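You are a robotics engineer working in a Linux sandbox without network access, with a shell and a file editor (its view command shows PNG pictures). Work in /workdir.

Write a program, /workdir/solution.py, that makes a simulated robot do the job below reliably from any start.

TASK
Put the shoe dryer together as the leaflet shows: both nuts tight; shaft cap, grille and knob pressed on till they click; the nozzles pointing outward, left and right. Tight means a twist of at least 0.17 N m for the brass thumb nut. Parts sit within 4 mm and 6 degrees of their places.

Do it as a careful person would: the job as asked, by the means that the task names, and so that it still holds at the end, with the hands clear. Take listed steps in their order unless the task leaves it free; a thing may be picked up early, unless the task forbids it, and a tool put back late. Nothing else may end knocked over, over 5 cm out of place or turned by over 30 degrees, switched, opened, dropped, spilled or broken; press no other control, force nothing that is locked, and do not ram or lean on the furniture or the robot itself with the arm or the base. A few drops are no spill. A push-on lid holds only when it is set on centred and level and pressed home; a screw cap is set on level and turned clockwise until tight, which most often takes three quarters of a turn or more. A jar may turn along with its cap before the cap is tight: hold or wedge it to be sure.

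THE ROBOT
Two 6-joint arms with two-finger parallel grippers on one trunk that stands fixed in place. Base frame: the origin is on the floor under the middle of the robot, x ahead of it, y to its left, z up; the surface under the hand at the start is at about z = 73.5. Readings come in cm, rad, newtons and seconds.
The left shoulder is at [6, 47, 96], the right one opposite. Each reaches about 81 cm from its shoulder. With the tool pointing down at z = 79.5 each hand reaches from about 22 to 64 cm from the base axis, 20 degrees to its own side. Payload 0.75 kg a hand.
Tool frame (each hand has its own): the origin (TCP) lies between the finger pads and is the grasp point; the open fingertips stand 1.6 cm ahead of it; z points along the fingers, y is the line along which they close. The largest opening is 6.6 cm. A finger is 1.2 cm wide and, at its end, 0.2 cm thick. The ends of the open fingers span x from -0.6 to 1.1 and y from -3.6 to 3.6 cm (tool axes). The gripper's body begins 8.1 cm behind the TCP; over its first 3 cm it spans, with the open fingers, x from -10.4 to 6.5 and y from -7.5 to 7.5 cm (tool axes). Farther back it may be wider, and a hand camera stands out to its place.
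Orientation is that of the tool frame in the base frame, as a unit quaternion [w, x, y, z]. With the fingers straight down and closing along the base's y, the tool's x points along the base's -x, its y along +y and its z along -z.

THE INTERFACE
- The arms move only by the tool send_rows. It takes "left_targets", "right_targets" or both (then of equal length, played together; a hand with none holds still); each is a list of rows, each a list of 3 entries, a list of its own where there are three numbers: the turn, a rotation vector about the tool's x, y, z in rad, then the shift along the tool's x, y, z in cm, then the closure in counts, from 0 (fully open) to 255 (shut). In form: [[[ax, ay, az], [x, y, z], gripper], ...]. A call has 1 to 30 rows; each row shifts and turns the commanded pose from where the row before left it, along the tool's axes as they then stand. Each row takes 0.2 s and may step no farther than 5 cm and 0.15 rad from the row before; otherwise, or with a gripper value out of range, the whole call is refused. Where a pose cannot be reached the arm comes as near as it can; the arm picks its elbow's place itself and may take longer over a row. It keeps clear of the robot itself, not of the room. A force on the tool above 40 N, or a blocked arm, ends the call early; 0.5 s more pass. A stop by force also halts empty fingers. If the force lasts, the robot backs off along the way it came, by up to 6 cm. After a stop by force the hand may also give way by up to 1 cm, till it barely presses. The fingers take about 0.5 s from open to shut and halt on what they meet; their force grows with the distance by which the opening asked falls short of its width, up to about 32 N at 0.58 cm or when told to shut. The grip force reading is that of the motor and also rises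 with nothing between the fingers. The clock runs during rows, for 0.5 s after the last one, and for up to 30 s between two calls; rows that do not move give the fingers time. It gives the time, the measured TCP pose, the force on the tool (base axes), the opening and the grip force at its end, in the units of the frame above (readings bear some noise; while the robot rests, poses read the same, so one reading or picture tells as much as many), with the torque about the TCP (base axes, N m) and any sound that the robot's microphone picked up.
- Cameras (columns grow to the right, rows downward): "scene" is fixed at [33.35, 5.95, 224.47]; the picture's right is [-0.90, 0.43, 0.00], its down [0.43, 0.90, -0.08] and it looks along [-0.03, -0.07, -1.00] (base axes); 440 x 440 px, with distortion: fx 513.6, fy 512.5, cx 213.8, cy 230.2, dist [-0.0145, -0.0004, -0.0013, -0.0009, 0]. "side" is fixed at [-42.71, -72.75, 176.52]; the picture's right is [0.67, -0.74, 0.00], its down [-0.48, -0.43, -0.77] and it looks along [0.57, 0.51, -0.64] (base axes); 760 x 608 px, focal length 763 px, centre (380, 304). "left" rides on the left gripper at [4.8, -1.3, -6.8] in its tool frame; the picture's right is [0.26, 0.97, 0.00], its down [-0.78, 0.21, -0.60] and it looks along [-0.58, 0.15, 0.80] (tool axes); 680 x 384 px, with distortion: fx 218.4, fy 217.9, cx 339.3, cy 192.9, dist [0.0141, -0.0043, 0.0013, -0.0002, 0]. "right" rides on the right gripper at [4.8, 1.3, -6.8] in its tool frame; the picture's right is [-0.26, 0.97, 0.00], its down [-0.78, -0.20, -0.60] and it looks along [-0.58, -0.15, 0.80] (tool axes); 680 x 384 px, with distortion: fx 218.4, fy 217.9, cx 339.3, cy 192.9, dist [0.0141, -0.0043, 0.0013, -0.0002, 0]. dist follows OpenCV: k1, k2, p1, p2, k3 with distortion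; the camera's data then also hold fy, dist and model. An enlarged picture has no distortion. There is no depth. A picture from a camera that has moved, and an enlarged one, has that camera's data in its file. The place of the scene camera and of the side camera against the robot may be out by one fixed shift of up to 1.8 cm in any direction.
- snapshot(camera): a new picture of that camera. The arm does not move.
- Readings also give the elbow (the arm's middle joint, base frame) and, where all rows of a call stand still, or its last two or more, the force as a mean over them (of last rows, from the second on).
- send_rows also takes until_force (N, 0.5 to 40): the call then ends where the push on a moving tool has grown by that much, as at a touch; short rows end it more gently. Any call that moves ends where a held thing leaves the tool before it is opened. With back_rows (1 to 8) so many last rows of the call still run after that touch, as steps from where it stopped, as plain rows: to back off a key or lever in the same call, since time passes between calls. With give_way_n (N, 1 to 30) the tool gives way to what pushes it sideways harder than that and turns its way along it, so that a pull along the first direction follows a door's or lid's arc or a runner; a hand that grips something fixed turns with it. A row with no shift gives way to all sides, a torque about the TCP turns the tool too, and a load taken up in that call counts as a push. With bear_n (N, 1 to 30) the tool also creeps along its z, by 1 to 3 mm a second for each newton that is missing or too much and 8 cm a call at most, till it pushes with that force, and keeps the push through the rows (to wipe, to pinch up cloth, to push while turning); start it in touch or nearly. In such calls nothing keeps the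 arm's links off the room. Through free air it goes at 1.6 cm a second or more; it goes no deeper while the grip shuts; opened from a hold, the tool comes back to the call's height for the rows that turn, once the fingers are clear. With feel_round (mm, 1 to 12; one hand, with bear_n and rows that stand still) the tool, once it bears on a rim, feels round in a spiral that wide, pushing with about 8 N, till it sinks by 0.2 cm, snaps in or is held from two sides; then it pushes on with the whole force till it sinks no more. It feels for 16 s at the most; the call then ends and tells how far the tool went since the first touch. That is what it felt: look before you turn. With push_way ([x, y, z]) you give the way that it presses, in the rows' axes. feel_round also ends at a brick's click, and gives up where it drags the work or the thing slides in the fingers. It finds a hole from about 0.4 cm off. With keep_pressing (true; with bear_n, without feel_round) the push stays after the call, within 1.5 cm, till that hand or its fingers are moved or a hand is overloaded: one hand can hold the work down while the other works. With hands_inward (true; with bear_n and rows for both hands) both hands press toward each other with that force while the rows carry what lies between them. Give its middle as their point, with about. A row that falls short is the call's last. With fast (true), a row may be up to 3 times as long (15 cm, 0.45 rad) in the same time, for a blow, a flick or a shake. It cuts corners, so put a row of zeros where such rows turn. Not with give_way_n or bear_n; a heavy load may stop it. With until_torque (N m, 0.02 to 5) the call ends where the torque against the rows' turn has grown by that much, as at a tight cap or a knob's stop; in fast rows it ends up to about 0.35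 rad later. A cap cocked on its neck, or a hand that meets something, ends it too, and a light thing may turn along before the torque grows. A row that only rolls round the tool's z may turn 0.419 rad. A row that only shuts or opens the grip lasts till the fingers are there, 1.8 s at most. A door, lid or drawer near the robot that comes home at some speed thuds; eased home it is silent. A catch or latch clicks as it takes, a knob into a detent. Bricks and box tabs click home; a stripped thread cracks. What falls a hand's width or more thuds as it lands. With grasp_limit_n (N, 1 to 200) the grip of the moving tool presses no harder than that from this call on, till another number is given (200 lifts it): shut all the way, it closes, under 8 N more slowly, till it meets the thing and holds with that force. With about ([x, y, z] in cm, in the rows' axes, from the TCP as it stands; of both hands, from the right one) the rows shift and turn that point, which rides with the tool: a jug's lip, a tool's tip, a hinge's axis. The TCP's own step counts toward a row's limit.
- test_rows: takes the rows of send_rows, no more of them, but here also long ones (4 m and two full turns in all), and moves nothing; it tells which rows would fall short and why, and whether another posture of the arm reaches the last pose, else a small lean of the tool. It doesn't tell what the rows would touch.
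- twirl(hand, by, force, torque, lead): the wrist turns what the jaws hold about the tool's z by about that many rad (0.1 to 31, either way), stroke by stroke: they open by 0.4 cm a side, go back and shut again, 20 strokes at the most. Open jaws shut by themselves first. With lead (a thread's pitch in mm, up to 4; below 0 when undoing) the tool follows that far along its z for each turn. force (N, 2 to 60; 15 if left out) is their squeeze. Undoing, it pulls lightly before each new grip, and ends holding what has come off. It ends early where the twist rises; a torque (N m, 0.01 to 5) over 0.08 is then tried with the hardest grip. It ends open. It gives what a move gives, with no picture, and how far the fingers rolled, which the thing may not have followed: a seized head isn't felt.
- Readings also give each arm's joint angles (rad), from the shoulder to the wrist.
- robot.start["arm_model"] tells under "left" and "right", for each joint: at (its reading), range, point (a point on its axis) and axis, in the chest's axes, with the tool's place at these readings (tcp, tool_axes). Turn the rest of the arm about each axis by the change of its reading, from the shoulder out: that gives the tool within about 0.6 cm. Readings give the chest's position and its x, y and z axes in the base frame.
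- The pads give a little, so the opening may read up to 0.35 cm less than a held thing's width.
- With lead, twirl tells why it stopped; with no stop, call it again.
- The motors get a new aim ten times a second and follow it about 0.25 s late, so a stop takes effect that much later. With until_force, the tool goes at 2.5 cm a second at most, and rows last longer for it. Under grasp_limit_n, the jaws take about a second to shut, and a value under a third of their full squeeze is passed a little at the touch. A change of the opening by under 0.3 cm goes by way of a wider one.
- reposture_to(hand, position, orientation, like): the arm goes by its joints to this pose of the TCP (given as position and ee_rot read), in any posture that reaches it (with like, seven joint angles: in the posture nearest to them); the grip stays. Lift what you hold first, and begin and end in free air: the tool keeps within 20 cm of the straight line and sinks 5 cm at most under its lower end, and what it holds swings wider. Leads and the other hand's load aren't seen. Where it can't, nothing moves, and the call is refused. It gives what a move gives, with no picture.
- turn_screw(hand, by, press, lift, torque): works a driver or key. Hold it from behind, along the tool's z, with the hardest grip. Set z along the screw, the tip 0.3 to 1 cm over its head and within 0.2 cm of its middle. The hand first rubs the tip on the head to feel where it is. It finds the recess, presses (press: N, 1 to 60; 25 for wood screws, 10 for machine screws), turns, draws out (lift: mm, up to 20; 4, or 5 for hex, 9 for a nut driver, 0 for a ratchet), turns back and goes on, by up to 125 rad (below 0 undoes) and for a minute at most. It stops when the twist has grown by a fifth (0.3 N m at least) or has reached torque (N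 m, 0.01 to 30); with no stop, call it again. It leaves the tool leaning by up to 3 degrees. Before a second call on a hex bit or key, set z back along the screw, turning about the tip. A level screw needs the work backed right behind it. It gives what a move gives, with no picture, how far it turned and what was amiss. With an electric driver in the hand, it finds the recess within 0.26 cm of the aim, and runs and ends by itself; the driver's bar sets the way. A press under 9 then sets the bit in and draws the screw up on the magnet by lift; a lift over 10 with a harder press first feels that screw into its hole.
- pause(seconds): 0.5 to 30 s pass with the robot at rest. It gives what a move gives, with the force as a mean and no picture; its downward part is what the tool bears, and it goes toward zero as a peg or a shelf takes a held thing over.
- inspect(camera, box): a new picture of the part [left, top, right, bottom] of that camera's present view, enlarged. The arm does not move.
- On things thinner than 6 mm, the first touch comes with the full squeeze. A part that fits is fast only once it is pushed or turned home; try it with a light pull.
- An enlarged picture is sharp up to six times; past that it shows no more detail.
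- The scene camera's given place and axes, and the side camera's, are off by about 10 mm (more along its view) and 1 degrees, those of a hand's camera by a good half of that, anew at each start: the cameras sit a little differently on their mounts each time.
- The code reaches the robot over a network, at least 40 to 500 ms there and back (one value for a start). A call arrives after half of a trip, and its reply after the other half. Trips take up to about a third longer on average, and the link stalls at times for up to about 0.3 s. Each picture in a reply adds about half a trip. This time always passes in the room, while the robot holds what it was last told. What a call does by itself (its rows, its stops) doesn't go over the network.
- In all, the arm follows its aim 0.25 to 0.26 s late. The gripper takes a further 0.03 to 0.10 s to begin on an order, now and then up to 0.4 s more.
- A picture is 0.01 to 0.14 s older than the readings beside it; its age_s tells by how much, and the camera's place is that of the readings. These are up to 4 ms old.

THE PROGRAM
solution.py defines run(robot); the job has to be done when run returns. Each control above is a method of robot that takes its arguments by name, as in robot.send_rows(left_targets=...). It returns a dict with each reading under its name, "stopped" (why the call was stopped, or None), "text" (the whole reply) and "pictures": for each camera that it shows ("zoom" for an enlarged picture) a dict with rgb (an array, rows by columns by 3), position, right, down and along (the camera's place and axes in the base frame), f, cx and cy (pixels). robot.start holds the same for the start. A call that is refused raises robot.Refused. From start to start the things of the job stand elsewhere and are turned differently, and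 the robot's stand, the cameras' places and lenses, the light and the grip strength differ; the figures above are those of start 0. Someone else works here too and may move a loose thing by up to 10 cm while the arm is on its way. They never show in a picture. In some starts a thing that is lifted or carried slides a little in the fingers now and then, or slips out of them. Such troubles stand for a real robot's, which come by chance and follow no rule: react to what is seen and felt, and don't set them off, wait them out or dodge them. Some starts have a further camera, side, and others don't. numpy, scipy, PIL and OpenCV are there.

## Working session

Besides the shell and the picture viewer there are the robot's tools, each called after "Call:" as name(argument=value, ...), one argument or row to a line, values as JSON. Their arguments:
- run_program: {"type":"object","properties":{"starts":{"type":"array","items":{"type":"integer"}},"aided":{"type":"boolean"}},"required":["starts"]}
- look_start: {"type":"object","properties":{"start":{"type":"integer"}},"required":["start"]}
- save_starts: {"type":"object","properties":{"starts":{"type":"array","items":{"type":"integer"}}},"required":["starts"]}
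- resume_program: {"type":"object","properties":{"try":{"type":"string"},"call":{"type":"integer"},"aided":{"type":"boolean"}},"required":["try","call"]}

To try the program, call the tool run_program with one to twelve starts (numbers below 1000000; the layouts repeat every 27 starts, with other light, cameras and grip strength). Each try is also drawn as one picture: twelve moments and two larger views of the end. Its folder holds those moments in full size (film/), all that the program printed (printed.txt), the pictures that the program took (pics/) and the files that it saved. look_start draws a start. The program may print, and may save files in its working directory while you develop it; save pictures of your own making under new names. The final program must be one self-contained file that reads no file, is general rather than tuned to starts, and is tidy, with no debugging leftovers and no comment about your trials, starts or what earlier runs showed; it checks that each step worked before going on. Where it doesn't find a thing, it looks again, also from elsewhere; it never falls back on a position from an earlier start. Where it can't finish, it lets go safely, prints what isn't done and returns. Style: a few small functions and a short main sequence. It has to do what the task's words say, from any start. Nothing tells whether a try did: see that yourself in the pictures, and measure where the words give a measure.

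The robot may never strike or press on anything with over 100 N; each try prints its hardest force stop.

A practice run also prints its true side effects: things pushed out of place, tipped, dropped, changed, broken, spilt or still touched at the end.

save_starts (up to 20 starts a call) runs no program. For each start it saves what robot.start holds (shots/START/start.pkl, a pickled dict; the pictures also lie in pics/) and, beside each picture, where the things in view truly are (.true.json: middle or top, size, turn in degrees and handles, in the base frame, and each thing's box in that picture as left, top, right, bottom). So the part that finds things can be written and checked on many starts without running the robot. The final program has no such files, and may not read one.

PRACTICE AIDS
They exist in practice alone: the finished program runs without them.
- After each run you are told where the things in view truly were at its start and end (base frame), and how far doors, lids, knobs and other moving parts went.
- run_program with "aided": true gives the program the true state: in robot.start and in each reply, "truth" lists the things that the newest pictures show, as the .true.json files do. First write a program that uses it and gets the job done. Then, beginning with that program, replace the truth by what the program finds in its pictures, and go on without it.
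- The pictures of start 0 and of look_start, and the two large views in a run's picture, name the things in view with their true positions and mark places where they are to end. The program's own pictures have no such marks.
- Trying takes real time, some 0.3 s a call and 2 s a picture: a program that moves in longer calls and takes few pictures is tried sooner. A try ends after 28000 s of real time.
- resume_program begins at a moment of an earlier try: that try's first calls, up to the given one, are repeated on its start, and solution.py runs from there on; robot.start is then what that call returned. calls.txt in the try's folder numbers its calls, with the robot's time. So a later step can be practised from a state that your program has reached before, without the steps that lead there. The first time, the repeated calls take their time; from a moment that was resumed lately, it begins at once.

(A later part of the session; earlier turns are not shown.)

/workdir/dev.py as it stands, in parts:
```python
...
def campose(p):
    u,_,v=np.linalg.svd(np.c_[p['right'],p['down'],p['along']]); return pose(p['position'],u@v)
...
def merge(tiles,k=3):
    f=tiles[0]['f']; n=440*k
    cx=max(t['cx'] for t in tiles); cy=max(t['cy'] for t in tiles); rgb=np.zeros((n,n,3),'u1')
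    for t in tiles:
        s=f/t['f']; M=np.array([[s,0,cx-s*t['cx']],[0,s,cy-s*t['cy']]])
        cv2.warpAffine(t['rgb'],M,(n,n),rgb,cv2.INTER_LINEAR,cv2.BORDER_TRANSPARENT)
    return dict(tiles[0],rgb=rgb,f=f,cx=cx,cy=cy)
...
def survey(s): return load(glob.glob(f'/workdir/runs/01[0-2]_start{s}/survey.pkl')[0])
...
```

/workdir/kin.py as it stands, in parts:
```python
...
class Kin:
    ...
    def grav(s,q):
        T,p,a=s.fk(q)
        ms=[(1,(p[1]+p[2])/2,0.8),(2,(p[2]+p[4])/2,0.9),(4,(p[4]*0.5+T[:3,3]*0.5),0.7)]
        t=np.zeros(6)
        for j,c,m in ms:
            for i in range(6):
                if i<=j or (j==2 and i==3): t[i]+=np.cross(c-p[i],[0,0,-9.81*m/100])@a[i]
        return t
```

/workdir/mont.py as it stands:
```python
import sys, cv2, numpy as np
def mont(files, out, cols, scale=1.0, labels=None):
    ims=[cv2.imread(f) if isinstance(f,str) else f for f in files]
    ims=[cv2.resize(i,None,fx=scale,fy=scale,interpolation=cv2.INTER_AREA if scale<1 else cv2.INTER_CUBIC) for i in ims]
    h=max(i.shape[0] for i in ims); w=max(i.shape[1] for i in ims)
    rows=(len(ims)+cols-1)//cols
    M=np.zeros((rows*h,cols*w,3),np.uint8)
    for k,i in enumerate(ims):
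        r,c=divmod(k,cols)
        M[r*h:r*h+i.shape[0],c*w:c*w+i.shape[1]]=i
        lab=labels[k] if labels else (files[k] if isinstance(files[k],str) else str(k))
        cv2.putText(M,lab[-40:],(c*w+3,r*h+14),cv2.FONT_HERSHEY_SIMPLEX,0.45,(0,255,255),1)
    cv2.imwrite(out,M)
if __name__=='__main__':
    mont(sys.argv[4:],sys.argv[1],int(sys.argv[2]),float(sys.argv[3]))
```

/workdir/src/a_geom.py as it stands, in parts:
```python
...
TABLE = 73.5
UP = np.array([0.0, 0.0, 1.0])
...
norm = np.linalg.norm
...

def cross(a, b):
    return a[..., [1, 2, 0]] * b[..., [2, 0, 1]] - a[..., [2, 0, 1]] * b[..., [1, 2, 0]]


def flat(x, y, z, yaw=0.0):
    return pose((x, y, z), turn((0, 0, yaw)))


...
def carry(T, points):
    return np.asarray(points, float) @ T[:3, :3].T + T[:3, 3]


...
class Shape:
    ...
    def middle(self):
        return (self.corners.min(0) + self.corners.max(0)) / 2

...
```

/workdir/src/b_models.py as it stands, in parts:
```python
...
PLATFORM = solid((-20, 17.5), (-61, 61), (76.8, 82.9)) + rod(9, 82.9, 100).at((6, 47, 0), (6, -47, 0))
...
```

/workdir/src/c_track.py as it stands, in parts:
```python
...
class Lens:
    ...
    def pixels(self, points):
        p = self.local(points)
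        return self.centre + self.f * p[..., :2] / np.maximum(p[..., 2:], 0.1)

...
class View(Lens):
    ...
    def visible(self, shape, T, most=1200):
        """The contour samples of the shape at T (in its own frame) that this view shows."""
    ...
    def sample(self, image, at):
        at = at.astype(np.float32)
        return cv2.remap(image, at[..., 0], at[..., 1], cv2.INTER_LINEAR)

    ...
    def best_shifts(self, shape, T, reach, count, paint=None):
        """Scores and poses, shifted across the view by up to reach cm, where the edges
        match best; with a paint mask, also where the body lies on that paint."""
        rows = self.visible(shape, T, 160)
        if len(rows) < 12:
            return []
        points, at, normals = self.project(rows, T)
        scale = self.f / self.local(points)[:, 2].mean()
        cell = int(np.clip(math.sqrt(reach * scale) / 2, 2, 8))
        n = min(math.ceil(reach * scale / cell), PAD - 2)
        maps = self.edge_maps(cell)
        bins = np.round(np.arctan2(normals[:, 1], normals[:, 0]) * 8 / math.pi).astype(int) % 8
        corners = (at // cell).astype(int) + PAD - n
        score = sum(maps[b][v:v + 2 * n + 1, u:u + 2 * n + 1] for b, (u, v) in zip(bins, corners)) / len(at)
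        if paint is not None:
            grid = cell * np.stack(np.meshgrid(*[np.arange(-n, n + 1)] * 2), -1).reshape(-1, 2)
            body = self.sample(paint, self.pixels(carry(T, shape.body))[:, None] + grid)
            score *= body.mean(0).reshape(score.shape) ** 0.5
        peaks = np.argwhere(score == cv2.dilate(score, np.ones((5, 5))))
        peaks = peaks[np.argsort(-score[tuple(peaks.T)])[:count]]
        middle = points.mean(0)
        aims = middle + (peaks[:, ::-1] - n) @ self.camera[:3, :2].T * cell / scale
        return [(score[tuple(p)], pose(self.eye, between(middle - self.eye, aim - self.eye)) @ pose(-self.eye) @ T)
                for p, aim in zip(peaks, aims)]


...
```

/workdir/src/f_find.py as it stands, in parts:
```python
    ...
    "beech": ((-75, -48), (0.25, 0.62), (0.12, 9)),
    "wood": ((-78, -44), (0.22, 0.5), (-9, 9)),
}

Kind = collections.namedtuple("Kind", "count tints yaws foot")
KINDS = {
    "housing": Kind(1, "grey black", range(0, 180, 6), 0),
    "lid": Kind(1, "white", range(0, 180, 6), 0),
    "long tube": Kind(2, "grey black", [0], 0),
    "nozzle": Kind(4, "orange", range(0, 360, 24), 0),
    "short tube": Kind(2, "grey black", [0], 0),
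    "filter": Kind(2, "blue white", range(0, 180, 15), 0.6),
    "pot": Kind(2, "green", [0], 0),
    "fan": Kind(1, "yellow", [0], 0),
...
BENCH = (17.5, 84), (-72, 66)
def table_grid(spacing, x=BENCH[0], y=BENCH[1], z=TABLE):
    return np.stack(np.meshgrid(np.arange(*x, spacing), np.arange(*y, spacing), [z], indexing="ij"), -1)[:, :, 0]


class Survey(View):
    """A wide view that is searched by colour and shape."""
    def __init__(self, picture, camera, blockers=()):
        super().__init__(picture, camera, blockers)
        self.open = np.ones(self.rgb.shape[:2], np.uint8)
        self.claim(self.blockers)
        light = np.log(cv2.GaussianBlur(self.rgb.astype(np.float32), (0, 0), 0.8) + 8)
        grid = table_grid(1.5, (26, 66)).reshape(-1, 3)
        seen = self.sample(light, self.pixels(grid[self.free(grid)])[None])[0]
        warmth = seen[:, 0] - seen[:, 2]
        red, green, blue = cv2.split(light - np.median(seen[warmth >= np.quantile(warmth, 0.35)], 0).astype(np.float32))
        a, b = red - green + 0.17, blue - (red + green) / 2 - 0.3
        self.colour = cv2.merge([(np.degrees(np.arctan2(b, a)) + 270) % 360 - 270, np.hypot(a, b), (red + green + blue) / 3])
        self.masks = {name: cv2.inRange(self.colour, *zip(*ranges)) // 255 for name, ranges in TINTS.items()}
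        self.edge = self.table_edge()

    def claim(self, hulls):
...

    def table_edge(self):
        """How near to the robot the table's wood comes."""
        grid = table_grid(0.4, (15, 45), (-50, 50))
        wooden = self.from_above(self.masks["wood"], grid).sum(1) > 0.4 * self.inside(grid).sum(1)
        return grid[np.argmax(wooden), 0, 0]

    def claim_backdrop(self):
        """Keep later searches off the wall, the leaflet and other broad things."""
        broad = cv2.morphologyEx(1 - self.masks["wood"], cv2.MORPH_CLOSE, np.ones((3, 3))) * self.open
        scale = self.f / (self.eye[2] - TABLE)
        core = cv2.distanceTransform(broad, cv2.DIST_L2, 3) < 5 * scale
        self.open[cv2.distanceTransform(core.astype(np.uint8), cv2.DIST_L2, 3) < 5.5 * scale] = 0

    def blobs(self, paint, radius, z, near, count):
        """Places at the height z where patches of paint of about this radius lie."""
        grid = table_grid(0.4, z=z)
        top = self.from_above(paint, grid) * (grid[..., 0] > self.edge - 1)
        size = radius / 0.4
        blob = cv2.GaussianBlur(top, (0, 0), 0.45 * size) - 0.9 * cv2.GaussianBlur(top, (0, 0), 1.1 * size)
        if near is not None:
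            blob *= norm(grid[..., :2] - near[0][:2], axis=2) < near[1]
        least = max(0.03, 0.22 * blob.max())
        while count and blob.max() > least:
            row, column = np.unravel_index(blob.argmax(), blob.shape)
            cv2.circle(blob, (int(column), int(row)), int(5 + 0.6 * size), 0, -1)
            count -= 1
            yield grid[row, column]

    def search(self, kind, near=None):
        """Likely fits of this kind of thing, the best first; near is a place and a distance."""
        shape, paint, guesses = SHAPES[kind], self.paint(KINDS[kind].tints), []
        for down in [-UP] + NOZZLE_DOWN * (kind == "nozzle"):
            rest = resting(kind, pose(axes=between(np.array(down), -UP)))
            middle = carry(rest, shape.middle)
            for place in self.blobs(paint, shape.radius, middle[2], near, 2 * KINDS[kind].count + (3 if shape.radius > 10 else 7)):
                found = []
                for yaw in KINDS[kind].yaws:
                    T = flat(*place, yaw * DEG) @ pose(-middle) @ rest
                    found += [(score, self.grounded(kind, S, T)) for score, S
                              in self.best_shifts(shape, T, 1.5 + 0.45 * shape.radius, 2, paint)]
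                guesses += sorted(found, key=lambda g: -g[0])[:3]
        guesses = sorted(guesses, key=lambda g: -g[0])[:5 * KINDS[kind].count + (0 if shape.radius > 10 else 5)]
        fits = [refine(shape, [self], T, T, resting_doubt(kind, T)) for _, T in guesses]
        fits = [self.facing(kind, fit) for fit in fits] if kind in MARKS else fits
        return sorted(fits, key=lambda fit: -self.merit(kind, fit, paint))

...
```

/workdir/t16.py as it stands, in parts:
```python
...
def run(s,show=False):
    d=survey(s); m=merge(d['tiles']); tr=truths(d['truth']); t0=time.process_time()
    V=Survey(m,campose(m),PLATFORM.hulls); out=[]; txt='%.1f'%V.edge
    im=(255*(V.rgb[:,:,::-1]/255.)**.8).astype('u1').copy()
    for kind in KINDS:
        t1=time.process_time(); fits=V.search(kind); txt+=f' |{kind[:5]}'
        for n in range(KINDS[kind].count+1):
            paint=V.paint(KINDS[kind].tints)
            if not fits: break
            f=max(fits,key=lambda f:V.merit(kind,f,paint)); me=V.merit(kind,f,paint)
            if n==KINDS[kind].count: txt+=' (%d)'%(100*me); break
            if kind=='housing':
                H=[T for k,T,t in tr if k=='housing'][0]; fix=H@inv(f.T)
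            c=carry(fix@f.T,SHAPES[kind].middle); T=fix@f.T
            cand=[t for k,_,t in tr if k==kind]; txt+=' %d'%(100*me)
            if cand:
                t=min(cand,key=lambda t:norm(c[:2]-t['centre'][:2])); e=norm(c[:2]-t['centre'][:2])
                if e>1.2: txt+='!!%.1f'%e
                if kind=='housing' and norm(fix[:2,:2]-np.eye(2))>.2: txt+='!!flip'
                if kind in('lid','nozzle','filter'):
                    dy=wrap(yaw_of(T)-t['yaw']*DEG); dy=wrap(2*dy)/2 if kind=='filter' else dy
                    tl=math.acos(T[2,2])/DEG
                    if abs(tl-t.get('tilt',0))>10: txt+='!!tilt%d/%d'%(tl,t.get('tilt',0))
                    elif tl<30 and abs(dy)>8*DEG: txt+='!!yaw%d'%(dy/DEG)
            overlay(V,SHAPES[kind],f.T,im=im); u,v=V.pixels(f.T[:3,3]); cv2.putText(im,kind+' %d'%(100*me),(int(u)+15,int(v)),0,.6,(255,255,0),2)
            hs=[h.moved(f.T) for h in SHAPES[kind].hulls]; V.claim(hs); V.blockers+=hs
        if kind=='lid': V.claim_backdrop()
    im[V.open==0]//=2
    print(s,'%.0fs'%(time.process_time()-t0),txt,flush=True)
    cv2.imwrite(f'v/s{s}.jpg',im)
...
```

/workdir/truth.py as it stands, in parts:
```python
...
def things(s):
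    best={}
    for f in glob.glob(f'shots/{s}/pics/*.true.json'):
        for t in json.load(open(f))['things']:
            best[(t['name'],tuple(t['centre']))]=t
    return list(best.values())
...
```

```bash
cd /workdir && export OMP_NUM_THREADS=1 && python - <<'E'
t=open('src/f_find.py').read()
t=t.replace('''        while count and blob.max() > 0.03:
''','''        least = max(0.03, 0.22 * blob.max())
        while count and blob.max() > least:
''').replace("2 * KINDS[kind].count + 6)","2 * KINDS[kind].count + (3 if shape.radius > 10 else 7))")
t=t.replace('range(0, 180, 5)','range(0, 180, 6)').replace("range(0, 360, 20)","range(0, 360, 24)").replace("range(0, 180, 12)","range(0, 180, 15)")
t=t.replace("[:5 * KINDS[kind].count + 5]","[:5 * KINDS[kind].count + (0 if shape.radius > 10 else 5)]")
open('src/f_find.py','w').write(t)
t=open('src/c_track.py').read()
t=t.replace("self.visible(shape, T, 240)","self.visible(shape, T, 160)")
open('src/c_track.py','w').write(t)
t=open('src/a_geom.py').read()
t=t.replace('''def flat(x''','''def cross(a, b):
    return a[..., [1, 2, 0]] * b[..., [2, 0, 1]] - a[..., [2, 0, 1]] * b[..., [1, 2, 0]]


def flat(x''').replace('np.cross(','cross(').replace("return np.asarray(points, float) @","return np.asarray(points, float) @")
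open('src/a_geom.py','w').write(t)
t=open('src/c_track.py').read().replace('np.cross(','cross(')
open('src/c_track.py','w').write(t)
E
(python t16.py $(seq 0 2 26) > t16a.log 2>&1 &) ; python t16.py $(seq 1 2 26) > t16b.log 2>&1; sleep 25; sort -n t16a.log t16b.log
```

```text
0 13s 20.6 |housi 61 (0) |lid 49 (8) |long  61 60 (32) |nozzl 74 70 68 66 (2) |short 60 54 (33) |filte 67 64 (59) |pot 52 44 (0) |fan 84 (8) |grill 42 (12) |nut 84 77 (56) |knob 65 (28) |cap 82 (33) |rack 37 (8)
1 14s 18.2 |housi 51 (0) |lid 29 (10) |long  16!!65.8 11!!84.3 (10) |nozzl 75 66 58 52 (0) |short 61 60!!10.9 (58) |filte 65 65 (59) |pot 50 49 (0) |fan 80 (6) |grill 70 (20) |nut 80 79 (52) |knob 62 (28) |cap 82 (35) |rack 46 (5)
2 13s 19.8 |housi 47 (0) |lid 50 (11) |long  71 58 (39) |nozzl 73 70 65 28!!tilt1/17 (5) |short 67 66 (42) |filte 72 67 (56) |pot 58 53 (0) |fan 81 (4) |grill 77 (16) |nut 85 70 (30) |knob 40 (29) |cap 84 (0) |rack 67 (14)
3 13s 27.4 |housi 58 (0) |lid 57 (15) |long  58 57 (27) |nozzl 73 70 69 68 (4) |short 67 65 (32) |filte 61 61 (38) |pot 72 65 (0) |fan 83 (8) |grill 42 (40) |nut 81 80 (57) |knob 72 (72) |cap 72 (33) |rack 11 (10)
4 12s 20.2 |housi 48 (0) |lid 38 (11) |long  72 68 (41) |nozzl 74 72 71 70 (1) |short 65 62 (25) |filte 62 61 (56) |pot 61 14 (0) |fan 76 (7) |grill 63 (35) |nut 87 60 (50) |knob 53 (28) |cap 78 (30) |rack 44 (8)
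5 12s 27.0 |housi 61 (0) |lid 50 (9) |long  56 51 (33) |nozzl 67 66 64 56 (1) |short 62 55 (36) |filte 66 55 (33) |pot 49 45 (0) |fan 85 (7) |grill 74 (14) |nut 85 74 (60) |knob 70 (29) |cap 75 (0) |rack 36 (9)
6 13s 19.8 |housi 58 (0) |lid 50 (17) |long  67 66 (40) |nozzl 70 64 62 61 (0) |short 65 61 (30) |filte 70 67 (53) |pot 57 53 (0) |fan 83 (7) |grill 43 (18) |nut 78 72 (44) |knob 58 (29) |cap 59 (33) |rack 41 (9)
7 12s 17.0 |housi 53 (0) |lid 57 (9) |long  63 63 (30) |nozzl 75 73 68 63 (3) |short 57 44 (28) |filte 64 60 (54) |pot 70 62 (0) |fan 82 (8) |grill 64 (38) |nut 88 77 (53) |knob 70 (60) |cap 78 (34) |rack 59 (10)
8 12s 22.6 |housi 56 (0) |lid 57 (16) |long  68 58 (34) |nozzl 75 73 73 68 (35) |short 63 59 (29) |filte 70 68 (40) |pot 71 62 (0) |fan 80 (6) |grill 65 (38) |nut 79 73 (57) |knob 69 (68) |cap 68 (34) |rack 22 (12)
9 12s 19.8 |housi 56 (0) |lid 28 (14) |long  61 58 (33) |nozzl 72 69 59 49 (5) |short 63 61 (25) |filte 68 67 (58) |pot 18 9 (0) |fan 78 (7) |grill 67 (14) |nut 79 78 (56) |knob 59 (26) |cap 81 (36) |rack 36 (5)
10 19s 23.8 |housi 52 (0) |lid 43 (9) |long  62 61 (30) |nozzl 63 63 63 57 (0) |short 63 61 (28) |filte 41!!57.6!!yaw-21 35!!63.2!!yaw-21 (20) |pot 39 18 (0) |fan 80 (9) |grill 65 (29) |nut 82 77 (55) |knob 65 (30) |cap 74 (33) |rack 26 (23)
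11 19s 27.8 |housi 50 (0) |lid 59 (16) |long  72 71 (36) |nozzl 72 70 65 59 (4) |short 67 63 (32) |filte 61 61 (59) |pot 50 0 (0) |fan 84 (7) |grill 78 (40) |nut 82 81 (61) |knob 79 (67) |cap 66 (31) |rack 60 (4)
12 21s 25.4 |housi 59 (0) |lid 49 (13) |long  60 60 (34) |nozzl 69 66 64 57 (8) |short 63 60 (39) |filte 66 62 (32) |pot 12!!1.6 12 (0) |fan 81 (7) |grill 73 (36) |nut 69 56 (54) |knob 64 (34) |cap 81 (38) |rack 27 (13)
13 22s 19.0 |housi 59 (8) |lid 57 (11) |long  68 68 (26) |nozzl 74 70 63 47 (2) |short 61 59 (35) |filte 67 63 (32) |pot 61 41 (0) |fan 79 (8) |grill 70 (16) |nut 84 83 (60) |knob 77 (30) |cap 77 (35) |rack 60 (13)
14 23s 19.4 |housi 57 (0) |lid 45 (11) |long  54 33!!35.6 (13) |nozzl 71 68 66 53 (1) |short 66!!10.6 58 (18) |filte 65 62 (59) |pot 59 42 (0) |fan 81 (3) |grill 26 (14) |nut 74 50 (32) |knob 46 (27) |cap 82 (15) |rack 49 (0)
15 24s 21.4 |housi 57 (0) |lid 47 (17) |long  51 41 (31) |nozzl 67 65 61 51 (46) |short 56 53 (40) |filte 64 64 (53) |pot 58 41 (21) |fan 80 (8) |grill 71 (43) |nut 76 66 (55) |knob 73 (67) |cap 78 (34) |rack 42 (8)
16 22s 19.4 |housi 58 (0) |lid 45 (15) |long  53 19!!25.3 (12) |nozzl 66 64 63 55 (1) |short 68!!26.5 57 (53) |filte 57!!44.3!!yaw-20 43!!40.9 (24) |pot 39 12 (0) |fan 80 (9) |grill 65 (19) |nut 77 76 (42) |knob 56 (29) |cap 75 (32) |rack 48 (4)
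17 20s 19.0 |housi 60 (0) |lid 55 (15) |long  60 58 (29) |nozzl 75 73 67 60 (2) |short 61 61 (33) |filte 66 66 (36) |pot 55 0 (0) |fan 84 (3) |grill 73 (20) |nut 74 73 (39) |knob 51 (29) |cap 82 (22) |rack 42 (0)
18 21s 22.2 |housi 63 (0) |lid 64 (12) |long  71 52 (32) |nozzl 72 68 64 63 (2) |short 66 64 (23) |filte 71 70 (58) |pot 68 47 (0) |fan 84 (7) |grill 71 (44) |nut 80 55 (53) |knob 37 (33) |cap 78 (35) |rack 18 (10)
19 20s 19.0 |housi 50 (1) |lid 57 (13) |long  62 62 (36) |nozzl 71 70 68 57 (3) |short 68 62 (41) |filte 67 67 (38) |pot 74 48 (0) |fan 83 (8) |grill 78 (16) |nut 74 73 (64) |knob 77 (35) |cap 83 (33) |rack 23 (15)
20 20s 21.0 |housi 48 (0) |lid 59 (15) |long  68 66 (42) |nozzl 79 76 74 70 (1) |short 67 53 (34) |filte 66 66 (49) |pot 75 21 (0) |fan 84 (8) |grill 72 (37) |nut 83 73 (57) |knob 74 (65) |cap 80 (36) |rack 25 (16)
21 19s 26.2 |housi 63 (0) |lid 64 (15) |long  64 48 (30) |nozzl 75 71 68 60 (46) |short 65 64 (24) |filte 62 59 (27) |pot 61 48 (30) |fan 81 (8) |grill 76 (43) |nut 82 51 (51) |knob 68 (41) |cap 77 (36) |rack 29 (11)
22 21s 23.8 |housi 34 (0) |lid 25 (8) |long  43!!3.1 38 (24) |nozzl 55!!1.3!!yaw10 54!!1.2 53!!2.1!!yaw-8 49!!2.8 (4) |short 54!!1.8 48 (21) |filte 33!!35.8!!yaw-82 31!!60.8!!yaw-74 (29) |pot 45 43 (0) |fan 59 (4) |grill 47 (11) |nut 73 69 (38) |knob 39 (33) |cap 59 (0) |rack 34 (8)
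23 18s 20.2 |housi 53 (0) |lid 56 (12) |long  62 59 (29) |nozzl 70 67 67 64 (1) |short 63 57 (21) |filte 35!!53.4!!yaw-39 34!!60.3!!yaw-38 (23) |pot 14 8 (0) |fan 82 (9) |grill 62 (15) |nut 71 65 (61) |knob 76 (25) |cap 78 (35) |rack 26 (15)
24 20s 24.2 |housi 60 (0) |lid 51 (17) |long  59 58 (38) |nozzl 69 69 68 66 (2) |short 57 51 (23) |filte 65 63 (52) |pot 54 30 (0) |fan 81 (7) |grill 68 (15) |nut 79 55 (51) |knob 66 (27) |cap 77 (33) |rack 25 (17)
25 23s 25.8 |housi 61 (0) |lid 58 (13) |long  67 65 (38) |nozzl 74 73 67 51 (3) |short 65 63 (27) |filte 71 66 (48) |pot 63 0 (0) |fan 85 (9) |grill 73 (17) |nut 56 54 (47) |knob 28 (25) |cap 75 (32) |rack 59 (10)
26 22s 25.8 |housi 51 (0) |lid 54 (13) |long  75 74 (38) |nozzl 78 74 70 67 (1) |short 65 59 (25) |filte 36!!52.4!!yaw-41 22!!49.1!!yaw-41 (18) |pot 74 70 (0) |fan 81 (7) |grill 65 (16) |nut 79 72 (57) |knob 72 (42) |cap 71 (31) |rack 15 (8)
```

```bash
cd /workdir && rm -f v/a.png && python - <<'E'
from mont import *
mont(['v/s1.jpg','v/s16.jpg'],'v/a.png',2,0.6)
E
```

```text
(no output)
```

View /workdir/v/a.png

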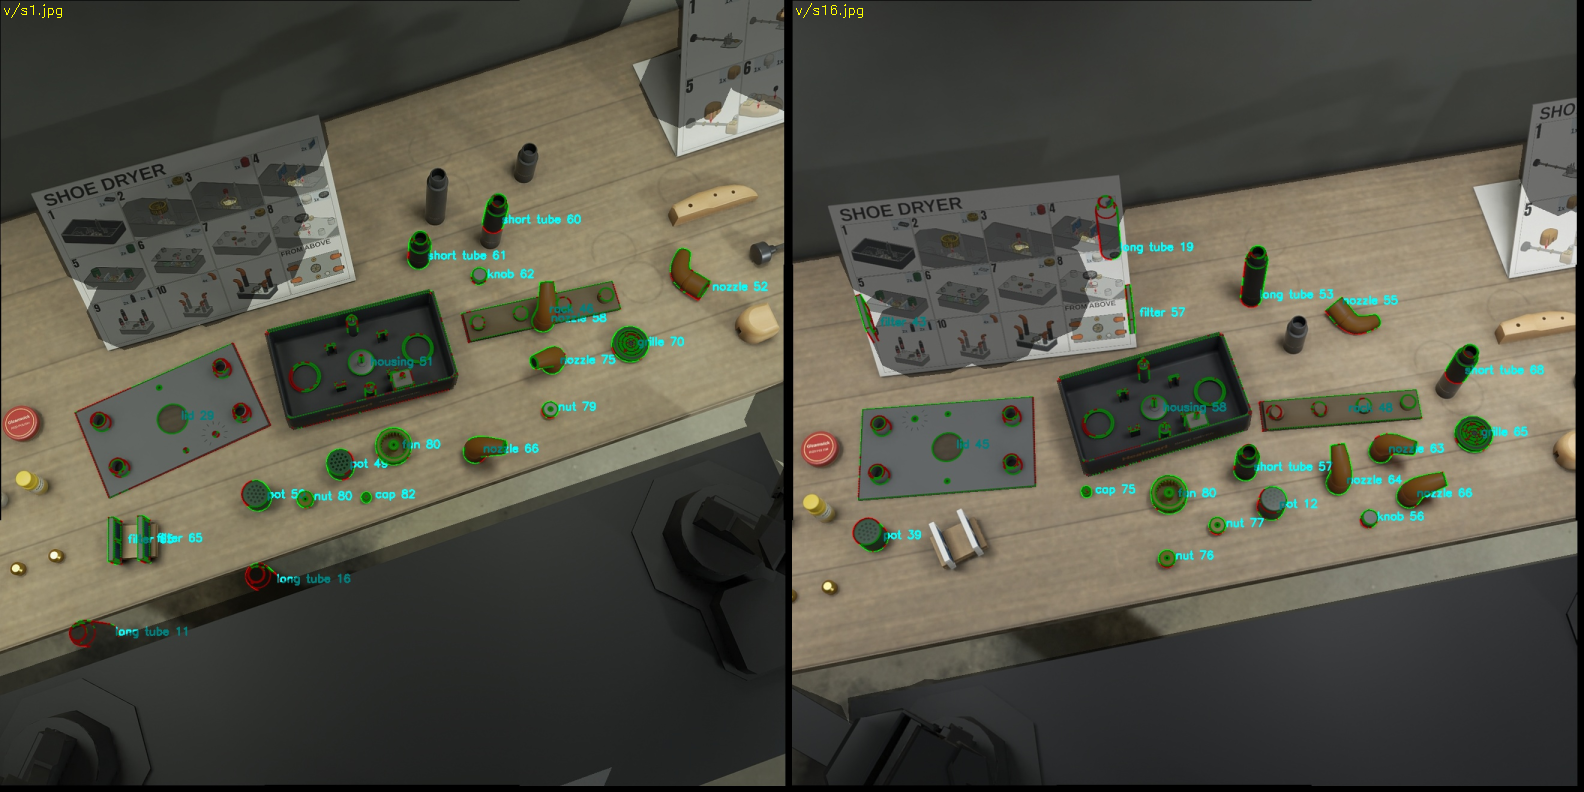

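```bash
cd /workdir && export OMP_NUM_THREADS=1 && python - <<'E'
t=open('src/f_find.py').read()
a=t.index('    def table_edge'); b=t.index('    def blobs')
t=t[:a]+'''    def table_edge(self):
        """Where the table's near edge lies: the farthest step in colour across the whole bench."""
        grid = table_grid(0.4, (14, 40), (-50, 50))
        strip = self.sample(self.light, self.pixels(grid))
        step = np.median(norm(strip[6:] - strip[:-6], axis=2), 1)
        return grid[np.flatnonzero(step > 0.22).max(initial=6) + 1, 0, 0]

    def claim_backdrop(self):
        """Keep later searches off the wall, the leaflet and other broad things."""
        scale = self.f / (self.eye[2] - TABLE)
        other = cv2.morphologyEx(1 - self.masks["wood"], cv2.MORPH_OPEN, np.ones((3, 3)))
        other = cv2.morphologyEx(other, cv2.MORPH_CLOSE, np.ones((round(scale),) * 2)) * self.open
        core = cv2.distanceTransform(other, cv2.DIST_L2, 3) > 4.5 * scale
        self.open[(cv2.distanceTransform((~core).astype(np.uint8), cv2.DIST_L2, 3) < 7 * scale) & (other > 0)] = 0

'''+t[b:]
t=t.replace("        light = np.log(","        self.light = light = np.log(")
t=t.replace("self.blobs(paint, shape.radius, middle[2], near, 2 * KINDS[kind].count + (3 if shape.radius > 10 else 7))","self.blobs(paint, girth, middle[2], near, 3 * KINDS[kind].count + (2 if shape.radius > 10 else 7))")
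t=t.replace("        for down in [-UP]","        girth = np.ptp(shape.corners, axis=0).prod() ** (1 / 3) / 2 * (1.5 if shape.radius > 10 else 1)\n        for down in [-UP]")
t=t.replace('Kind(2, "green", ','Kind(2, "green white", ').replace("0.22 * blob.max()","0.2 * blob.max()")
open('src/f_find.py','w').write(t)
E
(python t16.py $(seq 0 2 26) > t16a.log 2>&1 &) ; python t16.py $(seq 1 2 26) > t16b.log 2>&1; sleep 25; sort -n t16a.log t16b.log
```

```text
0 17s 35.2 |housi 61 (0) |lid 49 (5) |long  61 60 (31) |nozzl 73 70 68 66 (4) |short 60 33!!22.2 (22) |filte 4!!20.0!!yaw-86 4!!100.7!!yaw-77 (1) |pot 44 3!!33.0 (0) |fan 7!!58.3 (4) |grill 17 (5) |nut 77 2 (2) |knob 3 (3) |cap 33!!39.0 (28) |rack 51 (21)
1 20s 23.2 |housi 51 (0) |lid 29 (0) |long  54 53 (35) |nozzl 75 66 58 52 (0) |short 61 58 (27) |filte 65 65 (8) |pot 50 49 (11) |fan 80 (9) |grill 70 (8) |nut 80 79 (52) |knob 62 (17) |cap 82 (35) |rack 46 (5)
2 21s 35.2 |housi 47 (0) |lid 50 (0) |long  58 39!!10.7 (32) |nozzl 73 70 65 28!!tilt1/17 (5) |short 66 6!!48.7 (5) |filte 72 67 (5) |pot 11!!21.8 0!!45.1 (0) |fan 81 (0) |grill 6 (4) |nut 1 0 (0) |knob 0 (0) |cap 1!!37.0 (0) |rack 67 (14)
3 24s 36.4 |housi 58 (0) |lid 57 (0) |long  58 57 (27) |nozzl 73 70 69 68 (1) |short 67 65 (28) |filte 61 61 (10) |pot 65 23!!40.4 (11) |fan 83 (8) |grill 40 (4) |nut 80 56 (54) |knob 3 (0) |cap 72 (32) |rack 31 (0)
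4 19s 35.6 |housi 48 (0) |lid 38 (0) |long  72 68 (32) |nozzl 74 72 71 70 (1) |short 65 23!!19.6 (23) |filte 62 61 (17) |pot 23!!49.2 21!!42.7 (1) |fan 7!!46.9 (0) |grill 42 (38) |nut 16 6 (2) |knob 0 (0) |cap 78 (30) |rack 29 (8)
5 21s 34.0 |housi 61 (0) |lid 50 (0) |long  56 51 (33) |nozzl 67 66 64 56 (2) |short 62 55 (36) |filte 66 55 (16) |pot 49 46 (19) |fan 85 (4) |grill 74 (12) |nut 85 60 (23) |knob 29 (16) |cap 75 (0) |rack 32 (13)
6 17s 37.6 |housi 58 (0) |lid 50 (0) |long  67 66 (33) |nozzl 70 64 61 61 (3) |short 65 31!!19.0 (17) |filte 4!!118.9!!yaw62 2!!116.7!!yaw-58 (0) |pot 53 0!!84.5 (0) |fan 7!!44.3 (3) |grill 23 (18) |nut 72 3 (0) |knob 1 (0) |cap 59 (33) |rack 44 (15)
7 16s 37.6 |housi 53 (0) |lid 57 (0) |long  55!!33.2 30!!32.2 (19) |nozzl 75 73 68 63 (1) |short 28!!61.9 25!!27.3 (14) |filte 11!!21.0 8!!73.2!!yaw-20 (4) |pot 2!!31.6 1!!49.3 (0) |fan 8!!33.3 (5) |grill 25 (15) |nut 88 1 (1) |knob 1 (1) |cap 78 (32) |rack 59 (10)
8 16s 35.2 |housi 56 (0) |lid 57 (0) |long  68 38!!29.5 (34) |nozzl 75 73 73 69 (35) |short 63 29!!38.9 (27) |filte 70 68 (16) |pot 71 19!!43.4 (13) |fan 6!!63.6 (2) |grill 38 (25) |nut 79 54 (29) |knob 0 (0) |cap 68 (34) |rack 34 (7)
9 13s 37.6 |housi 56 (0) |lid 31 (12) |long  61 58 (32) |nozzl 69 60 49 5 (1) |short 61 25!!11.2 (20) |filte |pot |fan 8!!51.8 (0) |grill 11 (10) |nut 0 0 (0) |knob |cap 36!!39.1 (28) |rack 50 (11)
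10 20s 37.6 |housi 52 (0) |lid 43 (0) |long  62 39 (30) |nozzl 63 63 63 57 (0) |short 63 61 (28) |filte 6!!24.2!!yaw51 3!!51.2!!yaw65 (1) |pot 6!!64.1 1!!51.8 (0) |fan 0!!45.6 (0) |grill 65 (18) |nut 3 0 (0) |knob 0 (0) |cap 33!!73.3 (32) |rack 46 (12)
11 19s 28.8 |housi 50 (0) |lid 59 (9) |long  72 71 (36) |nozzl 72 69 65 59 (1) |short 67 63 (31) |filte 61 61 (12) |pot 50 38 (16) |fan 84 (9) |grill 78 (40) |nut 82 81 (61) |knob 79 (67) |cap 66 (31) |rack 59 (4)
12 19s 37.6 |housi 59 (0) |lid 49 (0) |long  60 60 (34) |nozzl 69 66 64 57 (8) |short 63 60 (20) |filte 66 62 (18) |pot 34 26!!83.2 (21) |fan 81 (7) |grill 43 (10) |nut 68 56 (54) |knob 75 (64) |cap 38!!66.0 (32) |rack 27 (11)
13 15s 37.6 |housi 59 (0) |lid 57 (0) |long  68 68 (36) |nozzl 63 13!!22.8 2!!1.9!!tilt161/102 1 (0) |short 59 35!!21.4 (7) |filte 8!!75.3!!yaw53 0!!75.3!!yaw53 (0) |pot 1!!18.5 1!!51.6 (1) |fan 8!!49.7 (2) |grill 34 (4) |nut 20 17 (1) |knob 1 (0) |cap 77 (35) |rack 60 (14)
14 14s 37.6 |housi 57 (0) |lid 45 (13) |long  57 54 (31) |nozzl 71 68 54 1!!tilt100/118 (0) |short 58 12!!21.5 (5) |filte 65 62 (5) |pot 9 4!!25.5 (0) |fan 3!!32.5 (0) |grill 2 (2) |nut 30 8 (0) |knob 1 (0) |cap |rack 49 (0)
15 17s 22.8 |housi 57 (0) |lid 47 (0) |long  51 43 (31) |nozzl 67 64 61 51 (48) |short 56 54 (40) |filte 64 64 (31) |pot 58 41 (21) |fan 80 (8) |grill 71 (43) |nut 76 66 (55) |knob 73 (67) |cap 78 (34) |rack 54 (18)
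16 13s 36.4 |housi 58 (0) |lid 45 (0) |long  59 53 (30) |nozzl 64 63 55 1!!1.7!!tilt152/102 (0) |short 57 53 (20) |filte 64 63 (10) |pot 39 34 (0) |fan 80 (9) |grill 65 (8) |nut 55 29 (20) |knob 0 (0) |cap 75 (32) |rack 48 (4)
17 12s 37.6 |housi 60 (0) |lid 55 (7) |long  60 58 (28) |nozzl 75 60 3!!1.3!!tilt157/0 2!!tilt104/0 (1) |short 62 4!!36.3 (3) |filte 0!!45.6!!yaw33 0!!45.6!!yaw33 (0) |pot |fan 3!!43.0 (3) |grill 4 (3) |nut 73 1 (0) |knob 0 (0) |cap |rack 43 (0)
18 12s 36.8 |housi 63 (0) |lid 64 (0) |long  71 32!!24.5 (30) |nozzl 72 68 64 63 (2) |short 66 24!!14.4 (17) |filte 70 13!!28.4!!yaw84 (8) |pot 68 16!!61.2 (10) |fan 7!!46.3 (4) |grill 26 (4) |nut 80 55 (22) |knob 20 (7) |cap 35!!63.5 (30) |rack 35 (17)
19 12s 37.2 |housi 50 (0) |lid 57 (0) |long  62 33!!13.6 (15) |nozzl 71 70 69 58 (3) |short 20!!77.8 19!!33.5 (7) |filte 22!!30.5!!yaw66 10!!32.5!!yaw-62 (1) |pot 74 6!!22.6 (0) |fan 7!!46.3 (3) |grill 4 (3) |nut 74 73 (31) |knob 0 (0) |cap 33!!72.9 (29) |rack 49 (22)
20 12s 37.6 |housi 48 (0) |lid 59 (0) |long  68 66 (33) |nozzl 79 76 74 70 (1) |short 67 26!!51.5 (22) |filte 18!!25.4!!yaw88 9!!77.7!!yaw33 (7) |pot 75 15!!46.6 (4) |fan 8!!51.7 (3) |grill 72 (6) |nut 72 39 (5) |knob 3 (1) |cap 35!!69.2 (29) |rack 53 (16)
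21 14s 37.2 |housi 63 (0) |lid 64 (9) |long  64 30!!29.7 (30) |nozzl 75 68 64 60 (46) |short 64 25!!35.4 (17) |filte 62 62 (0) |pot 48 34!!40.1 (12) |fan 81 (8) |grill 43 (19) |nut 82 51 (51) |knob 68 (43) |cap 36!!68.7 (33) |rack 37 (9)
22 13s 37.6 |housi 34 (0) |lid 25 (5) |long  38 37!!2.5 (27) |nozzl 56!!1.4!!yaw10 54!!1.2 53!!2.1!!yaw-8 48!!2.9 (4) |short 54!!1.8 48 (17) |filte 63 61 (21) |pot 43 13!!87.6 (6) |fan 0!!40.8 (0) |grill 4 (3) |nut 1 1 (0) |knob 0 (0) |cap |rack 34 (11)
23 11s 37.6 |housi 53 (0) |lid 56 (0) |long  62 29!!9.6 (28) |nozzl 67 64 2!!1.4!!tilt158/0 0!!tilt108/0 (0) |short 57 22!!10.9 (20) |filte 68 14!!11.0!!yaw-63 (6) |pot 15 11!!24.2 (3) |fan 9!!58.7 (4) |grill 28 (16) |nut 71 65 (14) |knob 14 (3) |cap 35!!73.0 (29) |rack 13 (7)
24 12s 36.4 |housi 60 (0) |lid 51 (0) |long  58 37!!8.1 (31) |nozzl 69 69 68 66 (2) |short 57 25!!28.6 (10) |filte 65 11!!14.9!!yaw-56 (10) |pot 54 13 (11) |fan 8!!44.7 (1) |grill 19 (4) |nut 50 32 (16) |knob 2 (1) |cap 77 (33) |rack 42 (13)
25 14s 31.2 |housi 61 (0) |lid 58 (0) |long  68 65 (38) |nozzl 74 73 67 50 (4) |short 65 63 (31) |filte 71 66 (12) |pot 63 42 (10) |fan 85 (9) |grill 73 (3) |nut 56 54 (54) |knob 77 (12) |cap 75 (32) |rack 30 (17)
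26 14s 34.0 |housi 51 (0) |lid 54 (10) |long  75 74 (37) |nozzl 78 74 70 67 (2) |short 65 59 (25) |filte 71 65 (6) |pot 74 25!!39.7 (17) |fan 81 (7) |grill 65 (16) |nut 79 72 (57) |knob 72 (17) |cap 71 (31) |rack 39 (8)
```

```bash
cd /workdir && export OMP_NUM_THREADS=1 && cat > t17.py <<'E'
from dev import *
for s in range(27):
    d=survey(s); m=merge(d['tiles']); V=Survey(m,campose(m),PLATFORM.hulls)
    grid=table_grid(1,(14,42),(-50,50)); c=V.sample(V.colour,V.pixels(grid)); h=np.radians(c[...,0])
    dist=np.hypot(c[...,1]*np.cos(h)-.17,c[...,1]*np.sin(h)+.3)
    print('%2d'%s,' '.join('%2d'%(100*v) for v in np.quantile(dist,.3,axis=1)))
E
python t17.py
```

```text
 0 33 33 33 31 21 21 20  2  2  1  1  1  2  1  2  1  1  1  1  1  1  2  2  2  1  1  1  1
 1 34 34 33 11 11 11 10 11  5  2  1  1  1  1  2  1  1  1  1  1  1  1  1  1  1  2  1  1
 2 34 34 34 21 18 14  2  1  1  1  1  1  2  1  1  1  1  1  1  2  2  1  1  2  1  1  1  2
 3 35 35 35 21 21 16 17 18 18 19 19 19 18 17  1  1  1  1  1  1  1  1  1  1  1  1  1  2
 4 35 35 35 34 21 19 17  5  4  4  3  3  4  4  4  3  3  3  3  2  2  3  2  2  2  2  2  2
 5 35 34 35 34 20 22 21 20 20 20 19 19 19  6  1  1  1  1  2  2  2  2  2  2  2  2  2  3
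 6 34 34 34 34 34 34  7  3  2  1  1  1  1  2  1  1  1  1  1  1  1  1  1  2  1  1  1  1
 7 14 15 15  7  0  0  0  0  0  0  0  0  1  0  1  1  1  2  2  2  1  1  1  1  1  4 10 10
 8 16 17 16 16 16 16 15 15 15  1  0  0  0  0  0  0  0  1  1  1  1  1  1  1  1  1  1  1
 9 35 35 35 35 35 13  5  2  2  1  1  2  2  2  2  2  2  2  1  1  2  1  2  2  2  3  3 14
10 35 29 22 22 22 21 21 19 19 19  4  3  3  2  2  3  3  3  2  2  2  2  1  1  2  1  2  2
11 35 35 35 35 35 35 35 35 17 11 11 11 11 12  3  2  2  2  1  1  2  2  2  1  1  1  1  1
12 31 31 31 31 30 16 16 14 14 13 13 14  2  1  2  2  2  2  2  1  1  1  2  2  2  3  3  3
13 34 13 19 19 20  3  1  0  1  1  1  1  1  1  1  1  1  1  1  3  1  2  2  1  2  5  6  5
14 32 32 32 32 32 15 10 10  9  9  9  9  2  1  1  1  1  1  2  2  1  1  1  1  1  1  2  2
15 33 33 33 33 33 33 32 12  3  1  1  1  1  1  1  1  1  1  1  1  1  1  1  1  1  1  1  1
16 34 34 34 34 34 10 10 11 11 10  4  2  1  1  1  1  1  1  1  1  1  1  1  1  1  1  1  1
17 34 34 34 34 34  5  2  1  1  1  1  1  1  2  1  1  1  1  1  1  1  1  1  1  1  3  3  3
18 34 34 28 16 16 15 16 15  9  3  2  2  2  2  2  2  2  2  2  2  2  1  2  2  1  1  1  1
19 36 35 36 36 36  5  3  3  4  3  3  3  3  3  2  2  3  2  2  2  2  2  3  6  9 10 11  9
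20 36 36 36 36 36 20 19  7  4  3  2  3  3  4  3  3  3  3  3  2  2  3  2  3  3  3  3  4
21 36 36 36 37 36 36 20 16 14 12 15 16 10  5  4  3  2  2  3  3  3  3  2  3  3  3  3  3
22 36 29 22 20 20 16 12 14 15 14  2  0  1  0  0  1  1  0  0  0  1  1  1  2  2  2  2  1
23 35 35 35 35 28 20  8  2  2  2  2  2  2  2  2  2  2  2  2  1  2  2  2  2  2  2  2  3
24 34 34 34 21 17 17 15 15 14 13  8  2  1  1  1  1  1  1  1  1  1  1  1  1  1  1  1  1
25 32 32 32 32 32 32 17 13 13 12 12 11 11 11 11 11  3  2  1  1  1  1  1  1  1  1  1  1
26 36 36 36 36 36 34 15 15 18 18 18 18  7  4  3  3  3  3  3  3  3  2  2  2  3  3  3  3
```

```bash
cd /workdir && export OMP_NUM_THREADS=1 && python - <<'E'
t=open('src/f_find.py').read()
a=t.index('    def table_edge'); b=t.index('    def claim_backdrop')
t=t[:a]+'''    def table_edge(self):
        """How near to the robot the table's wood comes."""
        grid = table_grid(0.5, (15, 40), (-50, 50))
        strange = np.quantile(self.sample(self.strange, self.pixels(grid)), 0.3, axis=1)
        return grid[np.argmax(strange < 0.065), 0, 0]

'''+t[b:]
t=t.replace("self.light = light =","light =")
t=t.replace('''        self.colour = cv2.merge(''','''        self.strange = np.hypot(a - 0.17, b + 0.3)
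        colour = cv2.merge(''').replace("cv2.inRange(self.colour","cv2.inRange(colour").replace("        self.edge = self.table_edge()\n","        self.edge = BENCH[0][0]\n")
t=t.replace("1 - self.masks[\"wood\"]","(self.strange > 0.15).astype(np.uint8)").replace('''    "wood": ((-78, -44), (0.22, 0.5), (-9, 9)),\n''','')
open('src/f_find.py','w').write(t)
t=open('t16.py').read()
t=t.replace("PLATFORM.hulls);","PLATFORM.hulls); V.edge=V.table_edge();")
open('t16.py','w').write(t)
E
(python t16.py $(seq 0 2 26) > t16a.log 2>&1 &) ; python t16.py $(seq 1 2 26) > t16b.log 2>&1; sleep 15; sort -n t16a.log t16b.log
```

```text
0 13s 21.0 |housi 61 (0) |lid 49 (5) |long  61 60 (32) |nozzl 74 70 68 66 (2) |short 60 54 (33) |filte 67 64 (35) |pot 52 44 (22) |fan 84 (8) |grill 43 (10) |nut 84 77 (56) |knob 65 (29) |cap 82 (33) |rack 51 (3)
1 14s 22.0 |housi 51 (0) |lid 29 (0) |long  54 53 (35) |nozzl 75 66 58 52 (0) |short 61 58 (27) |filte 65 65 (2) |pot 50 49 (13) |fan 80 (9) |grill 70 (9) |nut 80 79 (52) |knob 62 (17) |cap 82 (35) |rack 46 (5)
2 13s 19.5 |housi 47 (0) |lid 50 (0) |long  71 58 (39) |nozzl 73 70 65 28!!tilt1/17 (5) |short 67 66 (42) |filte 72 67 (31) |pot 58 54 (35) |fan 81 (4) |grill 77 (8) |nut 85 83 (70) |knob 81 (40) |cap 84 (0) |rack 67 (14)
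3 14s 27.5 |housi 58 (0) |lid 57 (0) |long  58 57 (27) |nozzl 73 70 69 68 (1) |short 67 65 (32) |filte 61 61 (10) |pot 72 65 (23) |fan 83 (8) |grill 62 (40) |nut 81 80 (57) |knob 72 (72) |cap 72 (32) |rack 31 (0)
4 14s 21.0 |housi 48 (0) |lid 38 (0) |long  72 68 (41) |nozzl 74 72 71 70 (2) |short 65 62 (23) |filte 62 61 (17) |pot 61 39 (23) |fan 76 (7) |grill 63 (38) |nut 87 60 (50) |knob 53 (27) |cap 78 (30) |rack 9 (4)
5 14s 27.0 |housi 61 (0) |lid 50 (0) |long  56 51 (33) |nozzl 67 66 64 56 (2) |short 62 55 (36) |filte 66 55 (8) |pot 49 46 (19) |fan 85 (7) |grill 74 (12) |nut 85 74 (60) |knob 70 (29) |cap 75 (0) |rack 32 (7)
6 16s 20.5 |housi 58 (0) |lid 50 (0) |long  67 66 (33) |nozzl 70 64 61 61 (0) |short 65 61 (30) |filte 70 67 (12) |pot 57 53 (21) |fan 83 (7) |grill 67 (18) |nut 78 72 (44) |knob 58 (17) |cap 59 (33) |rack 44 (13)
7 13s 17.5 |housi 53 (0) |lid 57 (0) |long  63 63 (55) |nozzl 75 73 68 63 (1) |short 57 44 (28) |filte 64 60 (11) |pot 70 62 (15) |fan 82 (8) |grill 64 (35) |nut 88 77 (53) |knob 70 (60) |cap 78 (32) |rack 59 (10)
8 15s 23.0 |housi 56 (0) |lid 57 (0) |long  68 58 (38) |nozzl 75 73 73 69 (35) |short 63 59 (29) |filte 70 68 (10) |pot 71 62 (19) |fan 80 (6) |grill 65 (38) |nut 79 73 (57) |knob 69 (68) |cap 68 (34) |rack 17 (13)
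9 15s 20.0 |housi 56 (0) |lid 31 (12) |long  61 58 (33) |nozzl 72 69 59 49 (5) |short 63 61 (25) |filte 69 67 (17) |pot 37 33 (11) |fan 78 (8) |grill 67 (10) |nut 79 78 (56) |knob 59 (0) |cap 81 (36) |rack 50 (11)
10 13s 24.0 |housi 52 (0) |lid 43 (0) |long  62 39 (30) |nozzl 63 63 63 57 (0) |short 63 61 (28) |filte 79 78 (37) |pot 41 39 (22) |fan 80 (9) |grill 65 (31) |nut 82 77 (55) |knob 65 (27) |cap 74 (33) |rack 46 (17)
11 12s 28.0 |housi 50 (0) |lid 59 (9) |long  72 71 (36) |nozzl 72 69 65 59 (1) |short 67 63 (30) |filte 61 61 (12) |pot 50 38 (16) |fan 84 (9) |grill 78 (40) |nut 82 81 (61) |knob 79 (67) |cap 66 (31) |rack 59 (4)
12 13s 25.5 |housi 59 (0) |lid 49 (0) |long  60 60 (34) |nozzl 69 66 64 57 (8) |short 63 60 (40) |filte 66 62 (18) |pot 39 35 (26) |fan 81 (7) |grill 73 (43) |nut 76 68 (39) |knob 64 (30) |cap 81 (38) |rack 27 (12)
13 12s 19.0 |housi 59 (0) |lid 57 (0) |long  68 68 (36) |nozzl 74 70 69 63 (4) |short 61 59 (35) |filte 67 63 (28) |pot 61 41 (19) |fan 79 (8) |grill 70 (4) |nut 84 83 (60) |knob 77 (29) |cap 77 (35) |rack 60 (15)
14 13s 25.5 |housi 57 (0) |lid 45 (13) |long  57 54 (37) |nozzl 71 68 66 54 (1) |short 58 58 (37) |filte 65 62 (3) |pot 59 42 (7) |fan 81 (3) |grill 73 (10) |nut 74 59 (50) |knob 47 (17) |cap 82 (14) |rack 49 (0)
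15 14s 22.0 |housi 57 (0) |lid 47 (0) |long  51 43 (31) |nozzl 67 64 61 51 (48) |short 56 54 (40) |filte 64 64 (31) |pot 58 41 (21) |fan 80 (8) |grill 71 (43) |nut 76 66 (53) |knob 73 (67) |cap 78 (34) |rack 54 (18)
16 14s 24.0 |housi 58 (0) |lid 45 (0) |long  59 53 (30) |nozzl 66 64 63 55 (1) |short 57 53 (20) |filte 64 63 (10) |pot 39 37 (9) |fan 80 (9) |grill 65 (10) |nut 77 76 (55) |knob 56 (10) |cap 75 (32) |rack 48 (4)
17 14s 19.0 |housi 60 (0) |lid 55 (0) |long  60 58 (30) |nozzl 75 73 67 60 (1) |short 62 61 (33) |filte 66 66 (11) |pot 55 40 (9) |fan 84 (3) |grill 73 (7) |nut 74 73 (39) |knob 51 (0) |cap 82 (22) |rack 43 (0)
18 17s 22.5 |housi 63 (0) |lid 64 (0) |long  71 52 (32) |nozzl 72 68 64 63 (2) |short 66 64 (24) |filte 71 70 (16) |pot 68 47 (29) |fan 84 (7) |grill 71 (6) |nut 80 55 (53) |knob 37 (28) |cap 78 (35) |rack 35 (17)
19 16s 19.0 |housi 50 (0) |lid 57 (8) |long  62 62 (42) |nozzl 71 70 69 58 (3) |short 68 62 (41) |filte 67 67 (22) |pot 74 48 (21) |fan 83 (8) |grill 78 (15) |nut 74 73 (64) |knob 77 (39) |cap 83 (33) |rack 49 (10)
20 20s 21.5 |housi 48 (0) |lid 59 (0) |long  68 66 (42) |nozzl 79 76 74 70 (1) |short 67 53 (34) |filte 66 66 (40) |pot 75 40 (22) |fan 84 (8) |grill 72 (15) |nut 83 72 (57) |knob 74 (65) |cap 80 (35) |rack 53 (9)
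21 23s 27.0 |housi 63 (0) |lid 64 (9) |long  64 48 (30) |nozzl 75 68 64 60 (46) |short 65 64 (25) |filte 62 62 (0) |pot 61 48 (34) |fan 81 (8) |grill 76 (43) |nut 82 51 (51) |knob 68 (41) |cap 77 (36) |rack 37 (9)
22 26s 23.5 |housi 34 (0) |lid 25 (5) |long  38 37!!2.5 (27) |nozzl 56!!1.4!!yaw10 54!!1.2 53!!2.1!!yaw-8 49!!2.8 (4) |short 54!!1.8 48 (17) |filte 63 61 (29) |pot 45 43 (22) |fan 59 (4) |grill 47 (12) |nut 73 69 (38) |knob 39 (29) |cap 59 (0) |rack 34 (11)
23 20s 20.5 |housi 53 (0) |lid 56 (0) |long  62 59 (29) |nozzl 70 67 67 64 (2) |short 63 57 (22) |filte 69 65 (12) |pot 40 38 (11) |fan 82 (9) |grill 62 (16) |nut 71 65 (61) |knob 76 (26) |cap 78 (35) |rack 49 (10)
24 20s 24.5 |housi 60 (0) |lid 51 (0) |long  59 58 (38) |nozzl 69 69 68 66 (2) |short 57 53 (25) |filte 65 63 (11) |pot 54 32 (15) |fan 81 (8) |grill 68 (3) |nut 79 55 (50) |knob 66 (19) |cap 77 (33) |rack 31 (11)
25 21s 30.0 |housi 61 (0) |lid 58 (0) |long  68 65 (38) |nozzl 74 73 67 50 (4) |short 65 63 (31) |filte 71 66 (12) |pot 63 42 (10) |fan 85 (9) |grill 73 (9) |nut 56 54 (54) |knob 77 (12) |cap 75 (32) |rack 30 (17)
```

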